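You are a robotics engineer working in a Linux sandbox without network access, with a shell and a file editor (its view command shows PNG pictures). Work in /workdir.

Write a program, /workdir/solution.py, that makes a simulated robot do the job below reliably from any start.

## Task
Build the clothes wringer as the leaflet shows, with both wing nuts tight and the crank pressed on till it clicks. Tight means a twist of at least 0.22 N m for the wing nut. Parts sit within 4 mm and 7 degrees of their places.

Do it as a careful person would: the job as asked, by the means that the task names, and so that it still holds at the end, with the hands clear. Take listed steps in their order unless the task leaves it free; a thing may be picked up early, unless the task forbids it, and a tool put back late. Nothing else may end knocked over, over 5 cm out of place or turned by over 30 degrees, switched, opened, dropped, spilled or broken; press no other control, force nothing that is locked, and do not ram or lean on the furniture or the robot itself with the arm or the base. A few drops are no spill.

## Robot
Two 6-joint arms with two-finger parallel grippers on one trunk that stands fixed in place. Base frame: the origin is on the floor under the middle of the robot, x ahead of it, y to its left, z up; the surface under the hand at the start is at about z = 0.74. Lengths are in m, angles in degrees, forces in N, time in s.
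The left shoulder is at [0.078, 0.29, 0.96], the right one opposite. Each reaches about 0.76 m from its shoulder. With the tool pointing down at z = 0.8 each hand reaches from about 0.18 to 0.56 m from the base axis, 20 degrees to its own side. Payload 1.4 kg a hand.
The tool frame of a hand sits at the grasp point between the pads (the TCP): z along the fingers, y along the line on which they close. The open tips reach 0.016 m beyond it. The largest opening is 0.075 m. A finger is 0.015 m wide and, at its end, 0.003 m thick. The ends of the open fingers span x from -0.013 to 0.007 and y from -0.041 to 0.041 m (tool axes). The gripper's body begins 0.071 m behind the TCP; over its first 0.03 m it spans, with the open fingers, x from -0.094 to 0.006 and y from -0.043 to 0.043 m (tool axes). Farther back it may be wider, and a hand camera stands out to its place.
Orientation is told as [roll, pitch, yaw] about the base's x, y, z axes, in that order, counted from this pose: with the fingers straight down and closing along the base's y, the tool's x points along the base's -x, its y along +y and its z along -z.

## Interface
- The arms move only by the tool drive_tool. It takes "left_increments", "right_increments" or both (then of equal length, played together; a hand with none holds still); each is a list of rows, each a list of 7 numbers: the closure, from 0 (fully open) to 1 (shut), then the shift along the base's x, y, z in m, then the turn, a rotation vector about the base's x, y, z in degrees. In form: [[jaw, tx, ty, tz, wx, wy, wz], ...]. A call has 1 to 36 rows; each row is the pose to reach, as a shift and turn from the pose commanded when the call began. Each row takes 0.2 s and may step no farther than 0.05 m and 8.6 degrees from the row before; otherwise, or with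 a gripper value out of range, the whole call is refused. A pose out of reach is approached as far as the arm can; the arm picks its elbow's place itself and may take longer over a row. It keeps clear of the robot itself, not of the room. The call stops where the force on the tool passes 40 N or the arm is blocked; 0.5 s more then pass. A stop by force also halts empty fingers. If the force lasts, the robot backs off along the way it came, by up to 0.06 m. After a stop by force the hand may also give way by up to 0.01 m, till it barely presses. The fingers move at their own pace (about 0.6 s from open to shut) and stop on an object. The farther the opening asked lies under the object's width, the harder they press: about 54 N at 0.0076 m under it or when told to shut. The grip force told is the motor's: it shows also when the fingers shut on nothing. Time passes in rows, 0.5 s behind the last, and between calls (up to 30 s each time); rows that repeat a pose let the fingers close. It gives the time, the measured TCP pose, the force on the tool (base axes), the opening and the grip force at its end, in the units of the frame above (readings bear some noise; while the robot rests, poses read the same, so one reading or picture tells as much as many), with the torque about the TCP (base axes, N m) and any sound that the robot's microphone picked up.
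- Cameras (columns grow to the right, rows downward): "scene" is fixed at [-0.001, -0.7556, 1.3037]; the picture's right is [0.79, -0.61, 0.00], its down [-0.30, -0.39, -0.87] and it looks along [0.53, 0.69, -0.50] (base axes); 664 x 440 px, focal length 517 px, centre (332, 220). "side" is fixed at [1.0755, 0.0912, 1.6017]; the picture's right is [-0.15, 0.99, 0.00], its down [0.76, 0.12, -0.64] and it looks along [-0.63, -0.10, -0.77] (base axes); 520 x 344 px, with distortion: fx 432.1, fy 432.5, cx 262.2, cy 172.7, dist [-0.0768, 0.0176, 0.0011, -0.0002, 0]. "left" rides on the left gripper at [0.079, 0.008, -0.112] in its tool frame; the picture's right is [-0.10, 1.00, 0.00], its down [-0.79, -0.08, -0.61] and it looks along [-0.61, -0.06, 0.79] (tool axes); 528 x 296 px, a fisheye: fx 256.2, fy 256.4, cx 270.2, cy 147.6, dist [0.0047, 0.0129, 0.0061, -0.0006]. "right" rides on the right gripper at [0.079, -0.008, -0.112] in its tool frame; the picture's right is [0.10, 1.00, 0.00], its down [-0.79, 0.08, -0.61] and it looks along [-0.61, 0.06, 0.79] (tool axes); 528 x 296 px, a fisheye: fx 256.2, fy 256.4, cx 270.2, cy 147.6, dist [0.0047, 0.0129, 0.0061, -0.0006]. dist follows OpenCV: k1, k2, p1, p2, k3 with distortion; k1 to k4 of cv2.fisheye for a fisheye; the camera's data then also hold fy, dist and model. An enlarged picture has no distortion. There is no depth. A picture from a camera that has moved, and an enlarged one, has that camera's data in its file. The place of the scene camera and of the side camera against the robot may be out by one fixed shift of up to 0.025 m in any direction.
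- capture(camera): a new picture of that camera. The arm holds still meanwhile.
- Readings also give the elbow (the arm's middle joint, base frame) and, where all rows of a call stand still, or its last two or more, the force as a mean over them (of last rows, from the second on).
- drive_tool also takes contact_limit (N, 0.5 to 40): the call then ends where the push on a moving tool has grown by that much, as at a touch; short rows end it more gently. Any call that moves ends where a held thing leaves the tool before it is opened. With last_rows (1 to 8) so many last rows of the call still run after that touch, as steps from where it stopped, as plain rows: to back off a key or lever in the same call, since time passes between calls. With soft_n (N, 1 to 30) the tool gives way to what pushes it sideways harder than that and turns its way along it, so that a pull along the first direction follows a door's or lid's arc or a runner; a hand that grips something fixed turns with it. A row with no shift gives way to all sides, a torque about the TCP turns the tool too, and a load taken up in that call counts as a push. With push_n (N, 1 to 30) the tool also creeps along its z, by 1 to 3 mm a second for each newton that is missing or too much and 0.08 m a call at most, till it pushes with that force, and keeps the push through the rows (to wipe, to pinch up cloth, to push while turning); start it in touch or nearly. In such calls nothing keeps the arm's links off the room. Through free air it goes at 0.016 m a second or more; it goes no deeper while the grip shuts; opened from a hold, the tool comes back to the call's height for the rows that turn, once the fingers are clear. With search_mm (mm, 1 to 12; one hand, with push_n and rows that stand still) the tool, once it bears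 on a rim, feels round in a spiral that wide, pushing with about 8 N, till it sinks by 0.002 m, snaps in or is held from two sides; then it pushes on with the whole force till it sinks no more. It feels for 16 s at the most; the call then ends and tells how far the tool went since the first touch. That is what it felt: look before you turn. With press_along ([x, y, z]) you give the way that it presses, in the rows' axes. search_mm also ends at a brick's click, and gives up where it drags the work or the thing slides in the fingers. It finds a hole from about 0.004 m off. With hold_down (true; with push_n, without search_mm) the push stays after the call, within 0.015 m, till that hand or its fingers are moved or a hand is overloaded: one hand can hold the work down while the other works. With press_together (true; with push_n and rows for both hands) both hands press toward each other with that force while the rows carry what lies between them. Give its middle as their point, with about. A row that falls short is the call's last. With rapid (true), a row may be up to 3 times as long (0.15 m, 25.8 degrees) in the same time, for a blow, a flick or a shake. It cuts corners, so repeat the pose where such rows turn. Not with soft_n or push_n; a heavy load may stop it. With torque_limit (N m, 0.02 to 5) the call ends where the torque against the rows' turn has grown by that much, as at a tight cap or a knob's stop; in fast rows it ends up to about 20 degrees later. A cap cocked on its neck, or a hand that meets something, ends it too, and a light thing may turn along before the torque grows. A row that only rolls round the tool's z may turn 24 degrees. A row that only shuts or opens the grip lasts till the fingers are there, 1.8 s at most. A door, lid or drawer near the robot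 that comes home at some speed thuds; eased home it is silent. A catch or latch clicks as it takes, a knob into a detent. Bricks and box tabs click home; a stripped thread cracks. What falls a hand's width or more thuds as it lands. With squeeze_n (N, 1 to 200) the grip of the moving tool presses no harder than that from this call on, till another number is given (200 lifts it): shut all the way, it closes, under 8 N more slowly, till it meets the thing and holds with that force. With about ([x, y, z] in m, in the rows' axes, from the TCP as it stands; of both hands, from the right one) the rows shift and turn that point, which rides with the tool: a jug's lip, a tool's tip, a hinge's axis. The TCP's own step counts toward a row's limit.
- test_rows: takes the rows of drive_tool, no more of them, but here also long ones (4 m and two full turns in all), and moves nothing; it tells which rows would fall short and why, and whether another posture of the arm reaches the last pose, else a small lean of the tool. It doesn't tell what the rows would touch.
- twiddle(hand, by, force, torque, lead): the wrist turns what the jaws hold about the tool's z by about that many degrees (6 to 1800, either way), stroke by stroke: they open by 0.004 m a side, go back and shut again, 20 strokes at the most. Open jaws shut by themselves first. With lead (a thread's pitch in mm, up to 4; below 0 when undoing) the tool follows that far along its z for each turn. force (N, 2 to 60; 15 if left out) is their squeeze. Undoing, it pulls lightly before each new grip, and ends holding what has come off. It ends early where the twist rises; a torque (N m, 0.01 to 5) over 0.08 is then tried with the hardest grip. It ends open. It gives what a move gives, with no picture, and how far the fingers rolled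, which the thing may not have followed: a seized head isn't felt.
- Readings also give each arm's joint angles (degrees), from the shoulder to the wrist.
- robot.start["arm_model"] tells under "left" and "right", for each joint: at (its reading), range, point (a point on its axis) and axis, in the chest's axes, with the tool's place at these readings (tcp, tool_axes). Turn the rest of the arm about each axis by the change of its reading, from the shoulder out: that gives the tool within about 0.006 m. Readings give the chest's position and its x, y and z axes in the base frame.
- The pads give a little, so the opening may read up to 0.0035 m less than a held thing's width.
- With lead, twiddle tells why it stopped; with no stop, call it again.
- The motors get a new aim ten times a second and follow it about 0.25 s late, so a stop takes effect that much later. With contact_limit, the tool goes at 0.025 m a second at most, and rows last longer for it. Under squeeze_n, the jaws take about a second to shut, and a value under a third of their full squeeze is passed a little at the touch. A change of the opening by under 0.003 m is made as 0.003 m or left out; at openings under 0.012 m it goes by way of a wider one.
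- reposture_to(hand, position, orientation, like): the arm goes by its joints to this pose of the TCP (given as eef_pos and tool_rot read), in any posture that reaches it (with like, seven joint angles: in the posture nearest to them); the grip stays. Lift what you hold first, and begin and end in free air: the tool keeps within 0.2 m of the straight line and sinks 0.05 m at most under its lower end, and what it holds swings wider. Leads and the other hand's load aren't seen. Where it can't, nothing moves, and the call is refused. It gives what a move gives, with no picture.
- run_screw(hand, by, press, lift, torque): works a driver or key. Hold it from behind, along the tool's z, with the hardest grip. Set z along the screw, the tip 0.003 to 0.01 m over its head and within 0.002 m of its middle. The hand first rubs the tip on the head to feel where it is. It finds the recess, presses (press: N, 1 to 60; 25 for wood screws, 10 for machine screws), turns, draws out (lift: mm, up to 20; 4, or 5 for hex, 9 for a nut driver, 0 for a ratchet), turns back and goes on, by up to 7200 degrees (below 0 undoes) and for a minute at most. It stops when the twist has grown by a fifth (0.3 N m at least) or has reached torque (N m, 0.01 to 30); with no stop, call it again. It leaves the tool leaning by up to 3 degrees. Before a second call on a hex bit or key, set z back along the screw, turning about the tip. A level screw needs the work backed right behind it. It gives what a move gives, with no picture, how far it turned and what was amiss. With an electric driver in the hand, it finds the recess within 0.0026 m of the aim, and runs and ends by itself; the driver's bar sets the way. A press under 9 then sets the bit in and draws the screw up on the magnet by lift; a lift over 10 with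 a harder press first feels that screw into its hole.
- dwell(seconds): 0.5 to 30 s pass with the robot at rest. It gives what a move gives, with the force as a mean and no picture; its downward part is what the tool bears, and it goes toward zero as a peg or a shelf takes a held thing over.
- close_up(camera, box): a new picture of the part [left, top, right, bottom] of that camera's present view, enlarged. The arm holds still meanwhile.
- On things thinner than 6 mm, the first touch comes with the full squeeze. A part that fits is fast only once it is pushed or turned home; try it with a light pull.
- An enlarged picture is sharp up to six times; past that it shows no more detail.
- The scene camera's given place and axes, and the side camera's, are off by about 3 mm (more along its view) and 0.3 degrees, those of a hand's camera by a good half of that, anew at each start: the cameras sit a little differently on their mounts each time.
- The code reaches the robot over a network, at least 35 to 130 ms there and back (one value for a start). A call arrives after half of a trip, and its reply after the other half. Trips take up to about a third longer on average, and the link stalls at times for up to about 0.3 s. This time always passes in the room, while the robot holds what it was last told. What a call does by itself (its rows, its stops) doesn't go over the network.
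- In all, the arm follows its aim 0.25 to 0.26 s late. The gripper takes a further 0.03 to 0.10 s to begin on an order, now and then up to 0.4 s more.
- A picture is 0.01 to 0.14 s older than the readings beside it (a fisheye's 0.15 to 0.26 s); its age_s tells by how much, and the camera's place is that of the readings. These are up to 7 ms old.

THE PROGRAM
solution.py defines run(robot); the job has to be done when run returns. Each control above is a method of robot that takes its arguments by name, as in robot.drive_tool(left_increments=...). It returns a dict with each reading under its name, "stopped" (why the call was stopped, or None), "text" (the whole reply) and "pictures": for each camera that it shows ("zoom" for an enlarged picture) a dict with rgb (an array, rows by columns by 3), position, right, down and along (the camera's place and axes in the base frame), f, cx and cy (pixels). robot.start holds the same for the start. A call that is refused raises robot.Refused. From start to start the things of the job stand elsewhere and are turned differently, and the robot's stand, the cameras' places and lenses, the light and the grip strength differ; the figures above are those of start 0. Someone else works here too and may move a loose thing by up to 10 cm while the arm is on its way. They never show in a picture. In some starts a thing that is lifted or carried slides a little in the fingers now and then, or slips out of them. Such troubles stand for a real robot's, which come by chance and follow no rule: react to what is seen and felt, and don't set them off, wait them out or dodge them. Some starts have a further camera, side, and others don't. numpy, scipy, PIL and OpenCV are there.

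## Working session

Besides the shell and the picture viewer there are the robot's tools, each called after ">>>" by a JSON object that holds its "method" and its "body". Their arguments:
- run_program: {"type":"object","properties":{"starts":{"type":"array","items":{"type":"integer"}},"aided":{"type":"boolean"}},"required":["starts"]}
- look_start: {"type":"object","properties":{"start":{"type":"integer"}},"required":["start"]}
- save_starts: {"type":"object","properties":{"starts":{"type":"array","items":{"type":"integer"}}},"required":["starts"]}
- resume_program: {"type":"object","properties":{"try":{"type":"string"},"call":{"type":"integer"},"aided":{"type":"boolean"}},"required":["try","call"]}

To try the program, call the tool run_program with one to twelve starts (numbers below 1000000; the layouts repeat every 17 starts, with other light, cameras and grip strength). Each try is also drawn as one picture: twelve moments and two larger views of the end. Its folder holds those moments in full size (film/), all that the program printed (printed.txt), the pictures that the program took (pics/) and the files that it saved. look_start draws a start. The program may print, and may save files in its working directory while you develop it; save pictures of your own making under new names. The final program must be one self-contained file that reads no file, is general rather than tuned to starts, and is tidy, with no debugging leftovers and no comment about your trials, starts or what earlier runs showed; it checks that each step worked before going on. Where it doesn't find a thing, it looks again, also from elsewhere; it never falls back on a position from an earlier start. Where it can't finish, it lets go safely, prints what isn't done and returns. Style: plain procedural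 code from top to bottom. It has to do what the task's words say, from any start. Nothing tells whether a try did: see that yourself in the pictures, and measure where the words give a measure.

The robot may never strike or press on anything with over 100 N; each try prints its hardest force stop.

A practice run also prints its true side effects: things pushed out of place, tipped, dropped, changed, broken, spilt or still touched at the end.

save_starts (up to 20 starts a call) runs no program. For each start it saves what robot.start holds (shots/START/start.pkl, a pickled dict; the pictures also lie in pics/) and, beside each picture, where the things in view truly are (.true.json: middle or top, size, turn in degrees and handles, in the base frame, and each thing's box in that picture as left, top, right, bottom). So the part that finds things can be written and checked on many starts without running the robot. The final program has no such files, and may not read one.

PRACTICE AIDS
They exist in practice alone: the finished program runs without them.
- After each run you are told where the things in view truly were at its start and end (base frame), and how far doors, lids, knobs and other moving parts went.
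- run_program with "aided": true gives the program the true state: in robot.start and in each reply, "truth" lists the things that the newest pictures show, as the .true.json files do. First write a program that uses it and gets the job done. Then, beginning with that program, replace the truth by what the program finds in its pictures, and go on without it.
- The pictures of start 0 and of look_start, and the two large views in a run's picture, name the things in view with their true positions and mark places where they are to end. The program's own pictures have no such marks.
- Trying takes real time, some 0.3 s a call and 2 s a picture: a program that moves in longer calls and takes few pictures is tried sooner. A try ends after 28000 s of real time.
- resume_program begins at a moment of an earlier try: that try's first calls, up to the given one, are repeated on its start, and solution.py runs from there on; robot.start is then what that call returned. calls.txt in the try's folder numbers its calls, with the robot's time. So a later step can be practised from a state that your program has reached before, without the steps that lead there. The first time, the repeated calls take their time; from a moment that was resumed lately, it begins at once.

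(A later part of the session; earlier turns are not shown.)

```bash
cd /workdir; cat src/60_sight.py; cat src/70_survey.py
```

```text
# ---------------------------------------------------------------- looking with the hands' cameras

GOOD_FIT = 0.42


def eye_of(arm):
    return apply(true_pose(arm), arm.mount[:3, 3])


def in_lens(arm, points, tools=None):
    """Where the hand's fisheye shows points, as the hand stands or at true poses, and how far within its picture that is."""
    local = apply(inverse((true_pose(arm) if tools is None else tools) @ arm.mount), points)
    angles = np.arctan2(np.linalg.norm(local[..., :2], axis=-1), local[..., 2])
    pixels = (arm.lens['cx'], arm.lens['cy']) + arm.lens['f'] * angles[..., None] * unit(local[..., :2])
    return pixels, np.minimum(pixels, arm.lens['rgb'].shape[1::-1] - pixels).min(-1)


def snap(arm, point, radius):
    """An enlarged picture of what lies within the radius of a point."""
    distance = np.linalg.norm(point - eye_of(arm))
    half = np.clip(arm.lens['f'] * np.arctan2(radius, distance), 25, 145)
    middle = in_lens(arm, point)[0].clip(half, np.array(arm.lens['rgb'].shape[1::-1]) - half)
    box = [int(edge) for edge in (*(middle - half), *(middle + half))]
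    view = make_view(cell.robot.close_up(camera=arm.name, box=box)['pictures']['zoom'])
    view.arm, view.reading, view.width, view.other_arm = arm, arm.reading, arm.width, arm_bodies(other_arm(arm))
    age_errors()
    update_view(view)
    return view


def update_view(view):
    tool = true_pose(view.arm, view.reading)
    view.pose = tool @ view.arm.mount
    view.screens = [(model, tool @ offset) for model, offset in gripper(view.width)[:3]] + view.other_arm + [(STAND, np.eye(4))]


def find_fingers(arm):
    """Corrects the camera's place on the hand from where it shows the fingers."""
    view = snap(arm, apply(true_pose(arm), -0.015 * Z), 0.06)
    view.pose, view.screens = arm.mount, [(HAND, np.eye(4))]
    fit = refine([view], gripper(arm.width)[:2], arm.mount[:3, 3], spread_of(2 * MM, 0.15), (14, 8, 4, 3))
    if fit.score > 0.3:
        arm.mount = inverse(fit.motion) @ arm.mount


def effects_on(thing, pivot):
    """How the filter's errors shift a thing's point and turn the thing."""
    effects = np.zeros((6, len(cell.errors)))
    if cell.frame in (thing, thing.holder):
        effects[:, FRAME_ERRORS] = carried(cell.frame.pose, pivot)
    elif thing.holder is not None:
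        effects[:, thing.holder.errors] = error_effects(thing.holder, thing.holder.joints, pivot)
    if thing is cell.subject:
        effects[:, SUBJECT_ERRORS] = carried(place_of(thing) @ pose(thing.model.centre), pivot)
    return effects


def doubt_against_frame(thing, pivot):
    effects = effects_on(thing, pivot) - effects_on(cell.frame, pivot)
    return effects @ cell.doubt @ effects.T


def take_up(thing, shift, degrees):
    """Makes the thing the subject, its pose in doubt by so much along and about the base's axes."""
    cell.subject = thing
    set_doubt(SUBJECT_ERRORS, spread_of(shift, degrees, place_of(thing)[:3, :3].T))


def upset(thing):
    """What the filter's doubt grows by if the frame or the subject has slid on the table or between the pads, or been shifted."""
    extra, errors = np.zeros_like(cell.doubt), FRAME_ERRORS if thing is cell.frame else SUBJECT_ERRORS
    if thing.holder in cell.arms:
        extra[errors, errors] = spread_of((6 * MM, 0.5 * MM, 6 * MM), (1, 10, 1), thing.pose[:3, :3].T)
    elif thing.holder is None and thing.model.size > 0.1:
        extra[errors, errors] = spread_of((8 * MM, 8 * MM, 0.1 * MM), (0.02, 0.02, 2), thing.pose[:3, :3].T)
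    else:
        extra[errors, errors] = spread_of(6 * MM, min(10, 0.3 / thing.model.size))
    return extra


def fit_in(view, thing, doubt):
    """Fits a thing to the view near its expected pose. The evidence weighs the edges met against the surprise.

    A roller's soft outline tells little of how it tips toward the camera, and a few of the frame's rounded edges little of its turn.
    """
    place = place_of(thing)
    screens = bodies_of(other for other in cell.things if other is not thing)
    shown = visible_edges(view, thing.model, place, screens)
    points = apply(place, thing.model.points[shown] if len(shown) else thing.model.centre[None])
    pivot, levers = points.mean(0), np.sqrt(points.var(0).sum() - points.var(0)) + MM
    effects = effects_on(thing, pivot)
    effects[:, view.arm.errors] -= error_effects(view.arm, joints_for(view.arm, view.reading), pivot)
    expected = effects @ doubt @ effects.T
    fit = register(view, (thing.model, place), pivot, 2 * expected + spread_of(0.7 * MM, 0.3), screens)
    shift, spin = difference(fit.motion @ pose(pivot), pose(pivot))
    sight = view.pose[:3, 3] - pivot
    angles = 0.1 + 0.01 / thing.model.size + np.array([3, 3, 0]) * ('roller' in thing.kind)
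    flaws = spread_of(np.linalg.norm(sight) * np.array([0.001, 0.001, 0.003]), angles, facing(unit(sight)))
    flaws[3:, 3:] += np.diag(0.6 * MM / levers) ** 2 * (thing is cell.frame)
    fit.twist, fit.effects, fit.doubt = np.r_[shift, np.radians(spin)], effects, doubt
    fit.weight = np.linalg.solve(np.eye(6) + fit.information @ (flaws + expected), fit.information)
    fit.evidence = fit.count * (fit.score - GOOD_FIT + 0.05 * (thing.kind == 'spring')) - fit.twist @ fit.weight @ fit.twist / 3
    return fit


def learn(view, fit):
    """Updates the filter, and the poses that it looks after, with a fit."""
    linked = fit.doubt @ fit.effects.T
    cell.errors += linked @ fit.weight @ fit.twist
    cell.doubt = fit.doubt - linked @ fit.weight @ linked.T
    cell.doubt = (cell.doubt + cell.doubt.T) / 2
    for body, errors, centre in ((cell.frame, FRAME_ERRORS, 0), (cell.subject, SUBJECT_ERRORS, 1)):
        if body is not None:
            pivot, twist = pose(centre * body.model.centre), cell.errors[errors]
            body.pose = body.pose @ pivot @ pose(twist[:3], rot(np.degrees(twist[3:]))) @ inverse(pivot)
        cell.errors[errors] = 0
    cell.table = cell.frame.pose[2, 3]
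    update_view(view)


def observe(view, thing, least=3, bold=True):
    """Measures the frame or the subject in the view, if bold also where it may have slid. Tells whether it was seen."""
    fit = fit_in(view, thing, cell.doubt)
    usual_score, usual_surprise = (0.47, 40) if thing is cell.frame else (0.62, 20)
    if bold and fit.count > 25 and (fit.score < usual_score or fit.twist @ fit.weight @ fit.twist > usual_surprise):
        bolder = fit_in(view, thing, cell.doubt + upset(thing))
        bolder.evidence -= 6 + 0.06 * bolder.count
        fit = max(fit, bolder, key=lambda fit: fit.evidence)
    if fit.evidence > least:
        learn(view, fit)
    return fit.evidence > least


def directions(leans, bearings):
    """Unit vectors that lean from the vertical by so many degrees, toward each of the bearings."""
    return [rot(Z, bearing) @ rot(Y, lean) @ Z for lean in leans for bearing in bearings]


def facing(side):
    """A rotation whose z axis points against the side."""
    return Rotation.align_vectors([-side], [Z])[0].as_matrix()


def look_from(arm, points, distance, sides, costs=None, avoid=()):
    """Moves the camera to see one or more points from one of the sides, the cheaper or else the earlier the better.

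    The distance may differ from side to side. Tells whether the camera got there.
    """
    points, tools, merits = np.atleast_2d(points), [], []
    eyes = points.mean(0) + np.reshape(distance, (-1, 1)) * sides
    for side, eye, cost in zip(sides, eyes, np.linspace(0, 15, len(sides)) if costs is None else costs):
        for raised in (15, 5):
            tools += list(pose(eye, rot(side, np.arange(0, 360, 20)) @ facing(side) @ rot(X, -raised)))
            merits += [raised / 3 - cost] * 18
    tools = np.array(tools) @ inverse(arm.mount)
    joints = postures_for(arm, tools)
    merits += leeway(joints).clip(None, 12) - np.abs(joints - arm.joints).max(1) / 20 - np.abs(joints[:, 5]) / 15
    movers = gripper(arm.width) + [(thing.model, thing.pose) for thing in held_by(arm)]
    if len(points) > 1:
        masked = screened(movers[:3], arm.mount[:3, 3], apply(inverse(tools), points).reshape(-1, 3), 4 * MM)
        merits -= 15 * (masked.reshape(len(tools), -1) | (in_lens(arm, points, tools)[1] < 25)).sum(1)
    usable = np.flatnonzero((leeway(joints) > 2) & (height_of(movers, tools) > cell.table + 0.03))
    usable = usable[clearance(movers, tools[usable], surroundings(arm) + list(avoid), 0.025) > 0.02]
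    for index in usable[np.argsort(-merits[usable])][:30 + len(sides) // 3]:
        apart = clearance(arm_bodies(arm, tools[index], arm.width), np.eye(4)[None], avoid, 0.025)[0]
        postures = route(arm, tools[index]) if min(apart, room_along(arm, joints[[index]])[0]) > 0.018 else None
        if postures is not None:
            travel(arm, tools[index], postures)
            return True
    return False


def blur_from(eye, point, thing, screens):
    """The 6 x 6 spread that a close picture of a point, taken from the eye, would leave in a thing's pose."""
    view = SimpleNamespace(pose=pose(eye, facing(unit(eye - point))), f=264 / 0.06 * np.linalg.norm(eye - point), cx=264, cy=264,
                           rgb=np.empty((528, 528, 0)), screens=screens)
    place, information = place_of(thing), inverse(spread_of(0.02, 10))
    index = visible_edges(view, thing.model, place, bodies_of(other for other in cell.things if other is not thing), most=150)
    if len(index):
        points = apply(place, thing.model.points[index])
        slopes = edge_slopes(view, points, edge_pixels(view, points, thing.model.tangents[index] @ place[:3, :3].T)[1], point)
        information += slopes.T @ slopes / 20
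    return inverse(information)


def frame_in(view, yaws):
    """The best pose and score of the frame in a view of the whole table."""
    places = candidates(view, 'frame', turned([UPRIGHT], *yaws), cell.table, (0.25, -0.36), (0.85, 0.36))
    fits = [refine([view], [(FRAME, place)], apply(place, FRAME.centre), spread_of(0.015, (0.3, 0.3, 4)), (6, 4, 3))
            for place in places]
    return max(((fit.motion @ place, fit.score) for fit, place in zip(fits, places)), key=lambda entry: entry[1])


def in_frame(*point):
    return apply(cell.frame.pose, point)


def sight_frame(arm, bearing, leans=(50, 60, 40)):
    """Measures the frame, and with it the arm, from a good way off."""
    middle = in_frame(0, 0.04 * arm.side, 0.09)
    bearings = 180 - arm.side * (bearing + np.array([0, -15, 15, -30]))
    return look_from(arm, middle, 0.36, directions(leans, bearings)) and observe(snap(arm, middle, 0.17), cell.frame, 25)


def find_frame():
    """Finds the frame roughly with a fixed camera, then exactly with both hands' cameras."""
    cell.frame = make_thing('frame', np.eye(4))
    cameras = [name for name in ('scene', 'side') if name in cell.robot.start['pictures']]
    for camera, yaws in [('scene', (-18, 19, 6))] + [(name, (-90, 90, 6)) for name in cameras]:
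        height, width = cell.robot.start['pictures'][camera]['rgb'].shape[:2]
        view = make_view(cell.robot.close_up(camera=camera, box=[0, 0, width, height])['pictures']['zoom'])
        place, score = frame_in(view, yaws)
        if score > 0.5:
            put_frame(place, 0.025)
            cell.things = [cell.frame]
        for arm in cell.arms:
            park(arm)
        if score > 0.5 and all([calibrate(arm) for arm in cell.arms]):
            cell.fixtures.append((LEAFLET, cell.frame.pose))
            return
    raise RuntimeError('the frame was not found')


def regain_frame():
    """Measures the frame from afar, and finds it anew if it has been moved."""
    for arm in sorted(cell.arms, key=lambda arm: len(held_by(arm))):
        for bearing in (30, 0):
            if look_from(arm, in_frame(0, 0, 0.09), 0.42, directions((45, 55, 35), 180 - arm.side * (bearing + np.array([0, -15, 15])))):
                view = snap(arm, in_frame(0, 0, 0.09), 0.24)
                if observe(view, cell.frame, 7):
                    return
                place, score = frame_in(view, (yaw_of(cell.frame.pose) - 24, yaw_of(cell.frame.pose) + 25, 6))
                believed = cell.frame.pose
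                put_frame(place, 6 * MM)
                if observe(view, cell.frame, 8):
                    return
                cell.frame.pose = believed
        park(arm)
    raise RuntimeError('the frame was not found again')


def put_frame(place, doubt):
    cell.frame.pose = pose((*place[:2, 3], cell.table), rot(Z, yaw_of(place)))
    set_doubt(FRAME_ERRORS, spread_of((doubt, doubt, doubt / 8), (0.05, 0.05, 1)))


def yaw_of(place):
    return np.degrees(np.arctan2(place[1, 0], place[0, 0]))


def calibrate(arm):
    set_jaws(arm, OPENING)
    find_fingers(arm)
    seen = sum(sight_frame(arm, bearing) for bearing in (50, 5))
    park(arm)
    return seen > 0


def views_of(arm, point, distance, radius, leans, bearing):
    """A list with one view of a point from above, or an empty one if the camera can't get there."""
    if not look_from(arm, point, distance, directions(leans, 180 - arm.side * (bearing + np.array([0, -20, 20, -45, 45, 80])))):
        return []
    view = snap(arm, point, radius)
    observe(view, cell.frame, 8)
    return [view]


def survey():
    """Finds the loose parts, which are laid out beside the frame and before it."""
    beside, before = [], []
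    for arm in cell.arms:
        beside.append(views_of(arm, in_frame(-0.08, 0.31 * arm.side, 0.02), 0.47, 0.25, (35, 45, 25), 10)
                      + views_of(arm, in_frame(-0.17, 0.29 * arm.side, 0.02), 0.34, 0.17, (20, 30, 10), -10))
        before += views_of(arm, in_frame(-0.17, 0.12 * arm.side, 0.02), 0.3, 0.115, (20, 30, 10), 30)
        before += views_of(arm, in_frame(-0.17, 0, 0.02), 0.3, 0.115, (30, 20, 40), 50)
        park(arm)
    for view in sum(beside, before):
        update_view(view)
    find_large_parts([(in_frame(-0.165, 0, 0), before)], ['parts board'], 0.06)
    for board in cell.things[1:]:
        board.pose = resting(board.kind, rot(Z, yaw_of(board.pose)), middle_of(board), cell.table)
    find_large_parts([(in_frame(-0.07, 0.32 * arm.side, 0), views) for arm, views in zip(cell.arms, beside)], LARGE_PARTS, 0.17)
    find_small_parts(before, SMALL_PARTS, cell.table + 0.02)
    for kind in SMALL_PARTS + LARGE_PARTS:
        search(kind)


def forget_gone(views):
    """Forgets the loose parts that the views should show but don't."""
    for thing in held_by(None):
        if thing.kind in SMALL_PARTS + LARGE_PARTS:
            others = bodies_of(other for other in cell.things if other is not thing)
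            middle = apply(thing.pose, thing.model.centre)
            showing = [view for view in views if in_picture(view, project(view, middle), 60)
                       and view.f * thing.model.size / np.linalg.norm(middle - view.pose[:3, 3]) > 28
                       and not screened(others + view.screens, view.pose[:3, 3], middle[None])[0]]
            if len(showing) > 1 and not any(weigh([view], thing.kind, thing.pose, others, False).sightings for view in showing):
                forget(thing)


def forget(thing):
    cell.lost[thing.kind].append(middle_of(thing))
    cell.things = [other for other in cell.things if other is not thing]
    cell.subject = None


def search(kind):
    """Looks for a lacking kind of part over all the table in reach, from where it was last seen outward.

    A nut may have fallen off its stud, so it is first looked for on the bridge.
    """
    distance, radius, step = (0.3, 0.125, 0.15) if kind in SMALL_PARTS else (0.42, 0.23, 0.27)
    near = np.r_[[in_frame(-0.17, 0, 0), *cell.lost[kind]][-1][:2], cell.table + 0.02]
    spots = block(np.arange(0.19 + step / 2, 0.72, step), np.arange(-0.54, 0.6, step), near[2:])
    tops = [apply(place_of(thing), (0, y, 0.026)) for thing in held_by(cell.frame) for y in (0.09, 0, -0.09)
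            if (thing.kind, kind) == ('bridge', 'wing nut')]
    for spot in [spot for some in (tops, [near], spots) for spot in sorted(some, key=lambda spot: np.linalg.norm(spot - near))]:
        if not lacking(kind):
            break
        arm = min(cell.arms, key=lambda arm: np.linalg.norm(arm.foot - spot) + len(held_by(arm)))
        park(other_arm(arm))
        views = views_of(arm, spot, distance, radius, (20, 30, 10, 45), -10) + views_of(arm, spot, distance, radius, (35, 45, 25), 50)
        forget_gone(views)
        if kind in SMALL_PARTS:
            for toppled in (False, True):
                find_small_parts(views, SMALL_PARTS, spot[2], toppled)
        else:
            find_large_parts([(spot, views)], LARGE_PARTS, 0.17, True)
```

```bash
cd /workdir; cat src/65_search.py; cat runs/062_start143/printed.txt; cat dev/x12.py; cat dev/build.py; cat dev/line.py
```

```text
# ---------------------------------------------------------------- finding things on the table

UPRIGHT = np.eye(3)
NUT_ON_ITS_SIDE = [rot(X, 90) @ rot(Z, roll) for roll in (19, -19)]
BOARD = 8 * MM
PLANKS = ('bridge', 'feed board')
LARGE_PARTS = ('drip pan', 'grey roller', 'cream roller', 'crank', *PLANKS)
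SMALL_PARTS = ('bottom bearing', 'tall bearing', 'pinned bearing', 'spring', 'wing nut')
WHITE = np.log(255 + 25)
TINTS = {'drip pan': (0.55, 0, 0.02), 'grey roller': (0.25, -0.035, 0), 'cream roller': (0.53, 0.02, 0.045),
         'crank': (-0.18, 0.58, 0.11), 'bridge': (0.03, 0.45, 0.09), 'feed board': (0.28, 0.18, 0.31)}


def turned(rotations, first, last, step):
    return [rot(Z, yaw) @ rotation for rotation in rotations for yaw in np.arange(first, last, step)]


def ways_to_lie(kind, toppled=False):
    """The rotations in which a kind of part may be found."""
    if kind == 'spring':
        return turned([UPRIGHT], 0, 360, 90) + turned([rot(X, lean) @ rot(Z, spin) for lean in (90, 58) for spin in (0, 120, 240)], 0, 360, 15)
    if kind == 'wing nut':
        return turned([UPRIGHT] + toppled * [rot(X, 180)], 0, 180, 12) + turned(NUT_ON_ITS_SIDE + toppled * [rot(X, 120)], 0, 360, 12)
    if kind == 'crank':
        return turned([rot(Y, -90)] + toppled * [rot(Y, 90)], 0, 360, 10)
    if 'bearing' in kind:
        standing = turned([UPRIGHT], 0, 180, 12)
        leaning = [rot(Y, lean) @ rotation for lean in (20, -20) for rotation in standing]
        return standing + leaning + toppled * turned([rot(X, 180), rot(X, 90), rot(Y, 90)], 0, 360, 12)
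    if kind in PLANKS and toppled:
        return turned([UPRIGHT], 0, 180, 4) + turned([rot(Y, roll) for roll in (20, 55, 90)], 0, 360, 4)
    if kind == 'parts board':
        return turned([UPRIGHT], -3 - 9 * toppled, 4 + 9 * toppled, 3)
    return turned([UPRIGHT], 0, 360, 4) if toppled else turned([UPRIGHT], 82, 99, 4)


def resting(kind, rotation, point, level):
    """The pose of a part that is turned so and rests at that level, its middle over the point."""
    model = FRAME if kind == 'frame' else MODELS[kind]
    middle = rotation @ model.centre
    return pose((point[0] - middle[0], point[1] - middle[1], level - (model.corners @ rotation[2]).min()), rotation)


def masked_responses(view, shrink, known):
    """The edge maps of the view, blank at known bodies; of large ones, on which parts may lie, only at their edges."""
    maps = responses(view, shrink).copy()
    mask = np.zeros(maps.shape[1:], np.uint8)
    for model, place in list(known) + view.screens:
        if model.size > 0.1:
            pixels = project(view, apply(place, model.points[visible_edges(view, model, place, most=3000)]))
            mask[tuple((pixels[:, ::-1] / shrink).astype(int).T)] = 1
        for corners in model.pieces if model.size <= 0.1 else ():
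            points = apply(place, corners)
            if apply(inverse(view.pose), points)[:, 2].min() > 0.02:
                cv2.fillConvexPoly(mask, cv2.convexHull(((project(view, points) + 0.5) / shrink).astype(np.int32)), 1)
    mask = cv2.dilate(mask, np.ones((2 * round(4 / shrink) + 1,) * 2))
    mask[[0, -1]] = mask[:, [0, -1]] = 1
    maps[:, mask > 0] = 0.1
    return maps


def scan(view, maps, shrink, model, place, offsets):
    """The best of the offsets from a pose for the model's edges, as (score, pose)."""
    index = visible_edges(view, model, place, most=120, anywhere=True)
    index = index[np.searchsorted(np.cumsum(model.lengths[index]), np.linspace(0.005, 0.995, 90) * model.lengths[index].sum())]
    points = apply(place, model.points[index])
    normals = edge_pixels(view, points, model.tangents[index] @ place[:3, :3].T)[1]
    ways = np.round(np.arctan2(normals[:, 1], normals[:, 0]) * 8 / np.pi).astype(int) % 8
    points = apply(inverse(view.pose), points).astype(np.float32)
    for some, kept in ((slice(2, None, 5), len(offsets) // 12 + 1), (slice(None), 1)):
        x, y, z = points[some].T[:, None] + (offsets @ view.pose[:3, :3]).astype(np.float32).T[:, :, None]
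        scale = np.float32(view.f / shrink) / np.maximum(z, 0.02)
        rows = (y * scale + (view.cy / shrink + 0.5)).astype(np.int32).clip(0, maps.shape[1] - 1)
        columns = (x * scale + (view.cx / shrink + 0.5)).astype(np.int32).clip(0, maps.shape[2] - 1)
        scores = maps[ways[some], rows, columns].mean(1)
        offsets, best = offsets[np.argsort(-scores)[:kept]], scores.max()
    return best, shifted(place, offsets[0])


def candidates(view, kind, rotations, level, low, high, known=(), count=6):
    """The likeliest poses of a kind of thing whose middle lies between two corners of the table's plane."""
    model = FRAME if kind == 'frame' else MODELS[kind]
    step, tile = (4 * MM, 0.12) if model.size > 0.1 else (1.6 * MM, 0.05)
    depth = np.linalg.norm(np.r_[(np.array(low) + high) / 2, level] - view.pose[:3, 3])
    shrink = int(np.clip(round(0.7 * step * view.f / depth), 1, 6))
    maps = masked_responses(view, shrink, known)
    steps = np.arange(-tile / 2, tile / 2, step)
    offsets = block(steps, steps, (0,))
    found = []
    for centre in block(*(np.arange(a + tile / 2, b + tile / 2, tile) for a, b in zip(low, high)), (level,)):
        if in_picture(view, project(view, centre), -0.4 * tile * view.f / depth):
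            found += [scan(view, maps, shrink, model, resting(kind, rotation, centre, level), offsets) for rotation in rotations]
    chosen = []
    for score, place in sorted(found, key=lambda entry: -entry[0]):
        alike = sum(np.linalg.norm(apply(place, model.centre) - apply(other, model.centre)) < 0.012 for other in chosen)
        if alike < 2 and len(chosen) < count:
            chosen.append(place)
    return chosen


def on_level(view, pixel, level):
    """The point at that height which a pixel shows."""
    ray = view.pose[:3, :3] @ ((pixel[0] - view.cx) / view.f, (pixel[1] - view.cy) / view.f, 1)
    return view.pose[:3, 3] + ray * (level - view.pose[2, 3]) / min(ray[2], -0.05)


def busy_spots(view, known, level):
    """The points at a level around which edges gather that no known body explains, the busiest first."""
    scale = view.f / np.linalg.norm(on_level(view, np.array(view.rgb.shape[1::-1]) / 2, level) - view.pose[:3, 3]) / 2
    maps = np.array([cv2.GaussianBlur(layer, (0, 0), 7 * MM * scale) for layer in masked_responses(view, 2, known)])
    busy = np.sort(maps, axis=0)[2:6].mean(0)
    rows, columns = np.nonzero((busy > 0.125) & (busy >= cv2.dilate(busy, np.ones((int(0.02 * scale) | 1,) * 2))))
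    return [on_level(view, (2 * columns[k], 2 * rows[k]), level) for k in np.argsort(-busy[rows, columns])[:12]]


def holes_seen(view, model, place):
    """Evidence from whether a plank's holes look dark; its straight edges alone could be those of any board."""
    evidence = 0.0
    for hole in model.holes if unit(view.pose[:3, 3] - place[:3, 3]) @ place[:3, 2] > 0.2 else ():
        points = apply(place, np.vstack([hole, hole + block((-5, 5), (-5, 5), (0,)) * MM]))
        pixels = project(view, points)
        if in_picture(view, pixels).all() and not screened(view.screens, view.pose[:3, 3], points).any():
            inside, *around = (view.tones[round(row), round(column)].mean() for column, row in pixels)
            evidence += 100 * (np.clip(min(around) - inside, 0, 0.5) - 0.25)
    return evidence


def crank_end_seen(view, place, known):
    """Evidence from the grey roller's longer end, whose faint edges count for little among all its others."""
    screens = known + [(MODELS['cream roller'], place)]
    fit = refine([view], [(CRANK_END, place)], apply(place, CRANK_END.centre), spread_of(MM, 1), (4, 3), screens)
    return 3 * fit.count * (fit.score - 0.25)


def tones_of(view, kind, place, known):
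    """The red, green and blue tones that the view shows at some points of a part."""
    if kind in SMALL_PARTS:
        points = np.array([(corner + corners.mean(0)) / 2 for corners in MODELS[kind].pieces for corner in corners[::len(corners) // 6]])
    else:
        points = (block((0,), (-25, -35, -45), (-54.5,)) if kind == 'crank' else block((0,), range(-80, 81, 20), (5,))) * MM
    points = apply(place, points)
    pixels = project(view, points)
    pixels = pixels[in_picture(view, pixels) & ~screened(known + view.screens, view.pose[:3, 3], points)]
    return view.tones[tuple(np.round(pixels[:, ::-1]).astype(int).T)]


def tint_seen(view, kind, tones):
    """Evidence from a part's colour. The nuts are yellower than the wood around them, the bearings redder.

    Of a large part it is known how much lighter than the picture it is, and how much redder and yellower than grey.
    """
    if kind == 'wing nut':
        return 50 * (np.clip(np.quantile(tones @ (-0.8, 1.8, -1), 0.7), 0.1, 0.6) - 0.35)
    if 'bearing' in kind:
        return 80 * (np.clip(np.median(tones @ (1, -1, 0)), 0.1, 0.35) - 0.3)
    if kind not in TINTS:
        return 0.0
    lighter, redder, yellower = TINTS[kind]
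    expected = np.median(view.tones[::8, ::8, 1]) + lighter + np.array([redder, 0, -yellower])
    red, green, blue = np.median(tones, axis=0) - expected.clip(None, WHITE)
    weights = (50, 90, 150) if kind in ('crank', 'bridge') else (160 if 'roller' in kind else 100, 250, 250)
    return max(30 - np.linalg.norm(np.array([green, red - green, green - blue]) * weights), -60)


def led_by(view, views):
    return [view] + [other for other in views if other is not view]


def weigh(views, kind, place, known, in_line=True):
    """Fits a supposed part to the views, one after the other, and sums up the evidence for it.

    In line means that the pose already matches the first view.
    """
    model = MODELS[kind]
    spread = spread_of(5 * MM, (6, 6, 8)) if model.size < 0.1 else spread_of((8 * MM, 8 * MM, 2 * MM), (0.5, 0.5, 2))
    if kind in PLANKS and place[2, 2] < 0.97:
        spread += spread_of(5 * MM, (1, 10, 1), place[:3, :3])
    find = SimpleNamespace(kind=kind, evidence=0.0, score=0.0, sightings=0, reds=[])
    for view in views:
        slack, pivot = spread + spread_of(1.5 * MM, 0.5), apply(place, model.centre)
        if in_line and view is views[0]:
            fit = refine([view], [(model, place)], pivot, slack, (8, 6, 4, 3), known)
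        else:
            fit = register(view, (model, place), pivot, slack + spread_of(model.size / 60, 0), known, tries=2)
        if fit.count > 12:
            find.evidence += fit.count * (fit.score - 0.4) + holes_seen(view, model, fit.motion @ place)
            if kind == 'grey roller':
                find.evidence += crank_end_seen(view, fit.motion @ place, known)
            tones = tones_of(view, kind, fit.motion @ place, known)
            if len(tones) > (8 if kind == 'wing nut' or 'bearing' in kind else 0):
                find.evidence += tint_seen(view, kind, tones)
                find.reds.append(np.median(tones[:, 0]))
            if fit.score > GOOD_FIT:
                place, spread = fit.motion @ place, inverse(inverse(slack) + fit.information)
                find.score, find.sightings = max(find.score, fit.score), find.sightings + 1
        if not find.sightings:
            break
    find.place, find.middle = place, apply(place, model.centre)
    return find


def lacking(kind):
    return 1 + (kind in SMALL_PARTS or kind == 'feed board') - sum(thing.kind == kind for thing in cell.things)


def overlap(first, second):
    """Whether one of two bodies has matter deep within the other's bounds."""
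    for (model, place), (other, other_place) in ((first, second), (second, first)):
        cores = apply(inverse(other_place) @ place, 0.7 * model.outline + 0.3 * model.centre)
        if (distances(other, cores, 0.0) < -1.5 * MM).mean() > 0.02 or np.linalg.norm(cores.mean(0) - other.centre) < 0.012:
            return True
    return False


def times_lost(kind, point):
    return sum(np.linalg.norm(point - middle) < 0.02 for middle in cell.lost[kind])


def over_lettering(point):
    """Whether a point lies over the name on the frame's base, whose row of letters looks much like a spring."""
    return (np.abs(apply(inverse(cell.frame.pose), point)[:2] - (-0.068, 0)) < (0.016, 0.055)).all()


def supported(find):
    """Whether a small part could lie where it seems to: on the table, or on the bridge beside the studs."""
    lowest = apply(find.place, MODELS[find.kind].corners)[:, 2].min() - cell.table
    x, y, _ = apply(inverse(cell.frame.pose), find.middle) / MM
    return -8 * MM < lowest < 0.1 or lowest > 0.185 and abs(x) < 32 and abs(y) < 144 and np.hypot(x + 20.7 * np.sign(y), abs(y) - 126) > 5


def accept(finds):
    """Takes the best find at each place for true, as far as such parts are lacking. Places that have misled need more evidence."""
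    taken = parts_known() + cell.fixtures
    for find in sorted(finds, key=lambda find: -find.evidence):
        body = MODELS[find.kind], find.place
        evidence, score = (12, 0.52) if find.kind in SMALL_PARTS else (50, 0.58 if 'roller' in find.kind else 0.62)
        if find.kind == 'spring':
            evidence, score = evidence + 25 * over_lettering(find.middle), 0.47
        evidence += 15 * max(0, times_lost(find.kind, find.middle) - 1)
        real = find.kind not in SMALL_PARTS or find.reds and supported(find)
        if find.evidence > evidence and find.score > score and real and not any(overlap(body, other) for other in taken):
            taken.append(body)
            if lacking(find.kind):
                cell.things.append(make_thing(find.kind, find.place))


def with_rollers_paired(finds):
    """The rollers differ in little but their lightness, so of the finds of both only the best pair is kept."""
    greys, creams = ([find for find in finds if find.kind == kind and find.score > 0.58 and find.reds]
                     for kind in ('grey roller', 'cream roller'))
    pairs = [[grey, cream] for grey in greys for cream in creams
             if np.linalg.norm(grey.middle - cream.middle) > 0.04 and np.mean(cream.reds) > np.mean(grey.reds) - 0.02]
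    best = max(pairs, key=lambda pair: sum(max(find.evidence, 0) for find in pair), default=greys + creams)
    return best + [find for find in finds if 'roller' not in find.kind]


def parts_known(but=None):
    return bodies_of(thing for thing in cell.things if thing.kind != 'parts board' and thing is not but)


def find_large_parts(areas, kinds, reach, toppled=False):
    """Looks within reach of the middles of some areas, a list of (middle, views).

    The planks come last: when other parts are known, their straight edges mislead less.
    """
    for some in ([kind for kind in kinds if kind not in PLANKS], [kind for kind in kinds if kind in PLANKS]):
        known, finds = parts_known(), []
        for kind in filter(lacking, some):
            level = cell.table + BOARD * (0 if kind == 'parts board' else 1 + (kind in PLANKS))
            ends = [np.eye(4)] + [turn(Z, 180)] * (kind == 'grey roller')
            for middle, views in areas:
                for view in views:
                    places = candidates(view, kind, ways_to_lie(kind, toppled), level, middle[:2] - reach, middle[:2] + reach, known)
                    finds += [weigh(led_by(view, views), kind, place @ end, known) for place in places for end in ends]
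        accept(with_rollers_paired(finds))


def find_small_parts(views, kinds, level, toppled=False):
    """Looks for small parts whose middles lie near a level."""
    known, finds = parts_known(), []
    for view in views:
        coarse, fine = masked_responses(view, 3, known), masked_responses(view, 2, bodies_of(cell.things))
        for spot in busy_spots(view, known, level) if any(map(lacking, kinds)) else ():
            if any(find.score > 0.62 and find.sightings > 1 and np.linalg.norm(find.middle - spot) < 0.02 for find in finds):
                continue
            for kind in filter(lacking, kinds):
                maps, shrink, least = (fine, 2, 0.24) if kind == 'spring' else (coarse, 3, 0.3)
                steps = np.arange(-15, 16, shrink / 2) * MM
                places = [resting(kind, rotation, spot, level - 0.014) for rotation in ways_to_lie(kind, toppled)]
                scans = [scan(view, maps, shrink, MODELS[kind], place, block(steps, steps, (0,))) for place in places]
                finds += [weigh(led_by(view, views), kind, place, known)
                          for score, place in sorted(scans, key=lambda entry: -entry[0])[:3] if score > least]
    accept(finds)
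tall bearing: the left arm was stopped: stopped in row 6 (left hand): the held thing left the tool; the commanded pose is now the measured one
tall bearing: the tall bearing has slipped out of the fingers
cream roller: the left arm was stopped: stopped in row 7 (left hand): the held thing left the tool; the commanded pose is now the measured one
cream roller: the cream roller has slipped out of the fingers
wing nut: the left arm was stopped: stopped in row 17 (left hand): the held thing left the tool; the commanded pose is now the measured one
wing nut: the wing nut has slipped out of the fingers
wing nut: the wing nut is out of reach where it seems to lie
wing nut: the wing nut is out of reach where it seems to lie
feed board: the left arm was stopped: stopped in row 20 (left hand): the held thing left the tool; the commanded pose is now the measured one
feed board: the feed board has slipped out of the fingers
feed board: a feed board is missing
feed board: the feed board is not in its seat
feed board: a feed board is missing
The wringer is built.
def experiment(robot):
    import pickle
    first = pickle.load(open('/workdir/shots/121/start.pkl', 'rb'))
    set_up(SimpleNamespace(start=first, Refused=robot.Refused)); cell.robot = robot
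    take_readings(robot.drive_tool(left_increments=[[0, 0, 0, 0, 0, 0, 0]]))
    for arm in cell.arms:
        arm.command = arm.sent = arm.reading; arm.opening, arm.seen_joints = OPENING, arm.joints
    for arm in cell.arms: arm.command = arm.sent = arm.reading
    cell.seats = leaflet_seats()
    cell.frame = make_thing('frame', np.eye(4)); put_frame(pose((0.605, 0.06, 0.74)), 0.01); cell.things = [cell.frame]
    for seat in cell.seats[:12]:
        seat.part, seat.done = make_thing(seat.kind, seat.place, cell.frame), True; cell.things.append(seat.part)
    log('cal', [calibrate(arm) for arm in cell.arms]); cell.fixtures.append((LEAFLET, cell.frame.pose))
    cell.lost['wing nut'].append(in_frame(-0.02, 0.126, 0.2))
    plain = find_large_parts
    def keep(*a, **k):
        for seat in cell.seats[:12]: seat.part.pose = seat.place
        return plain(*a, **k)
    globals()['find_large_parts'] = keep
    survey()
    checkpoint('surveyed')
    for t in held_by(None): log('LOOSE', t.kind, inF(middle_of(t)), np.round(t.pose[2, :3], 2))
    for seat in cell.seats[12:14]: fill(seat)
import sys,glob
# usage: build.py final | [experiment.py] [resume-checkpoint]
src=''.join(open(f).read() for f in sorted(glob.glob('/workdir/src/*.py')))
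args=sys.argv[1:]
if args!=['final']:
    src+=open('/workdir/dev/hook.py').read()+open('/workdir/dev/hook2.py').read()
    ck=[a for a in args if ':' in a];R=None
    if ck:
        run,n=ck[0].split(':');R=glob.glob('/workdir/runs/%s*/st/*%04d.pkl'%(run,int(n)));R=sorted(R)[-1];print(R)
    src+=f'RESUME={R!r}\n'
    for a in args:
        if a.endswith('.py'): src+=open('/workdir/dev/'+a).read()
compile(src,'solution.py','exec');open('/workdir/solution.py','w').write(src)
import sys,glob,json,os,re,numpy as np
def line(run):
    fs=sorted(glob.glob(f'/workdir/runs/{run}/pics/*_zoom.json'),key=lambda f:int(os.path.basename(f).split('_')[0]))
    calls=[l.split() for l in open(f'/workdir/runs/{run}/calls.txt') if 'close_up' in l]
    return [(int(c[0]),float(c[1]),f) for c,f in zip(calls,fs)],len(calls),len(fs)
if __name__=='__main__':
    L,a,b=line(sys.argv[1]);print(a,b)
    for c,t,f in L:
        if int(sys.argv[2])<=c<=int(sys.argv[3]):
            j=json.load(open(f));print(c,t,os.path.basename(f)[:-10],np.round(j['position'],2),np.round(j['along'],1),int(j['f']))
```

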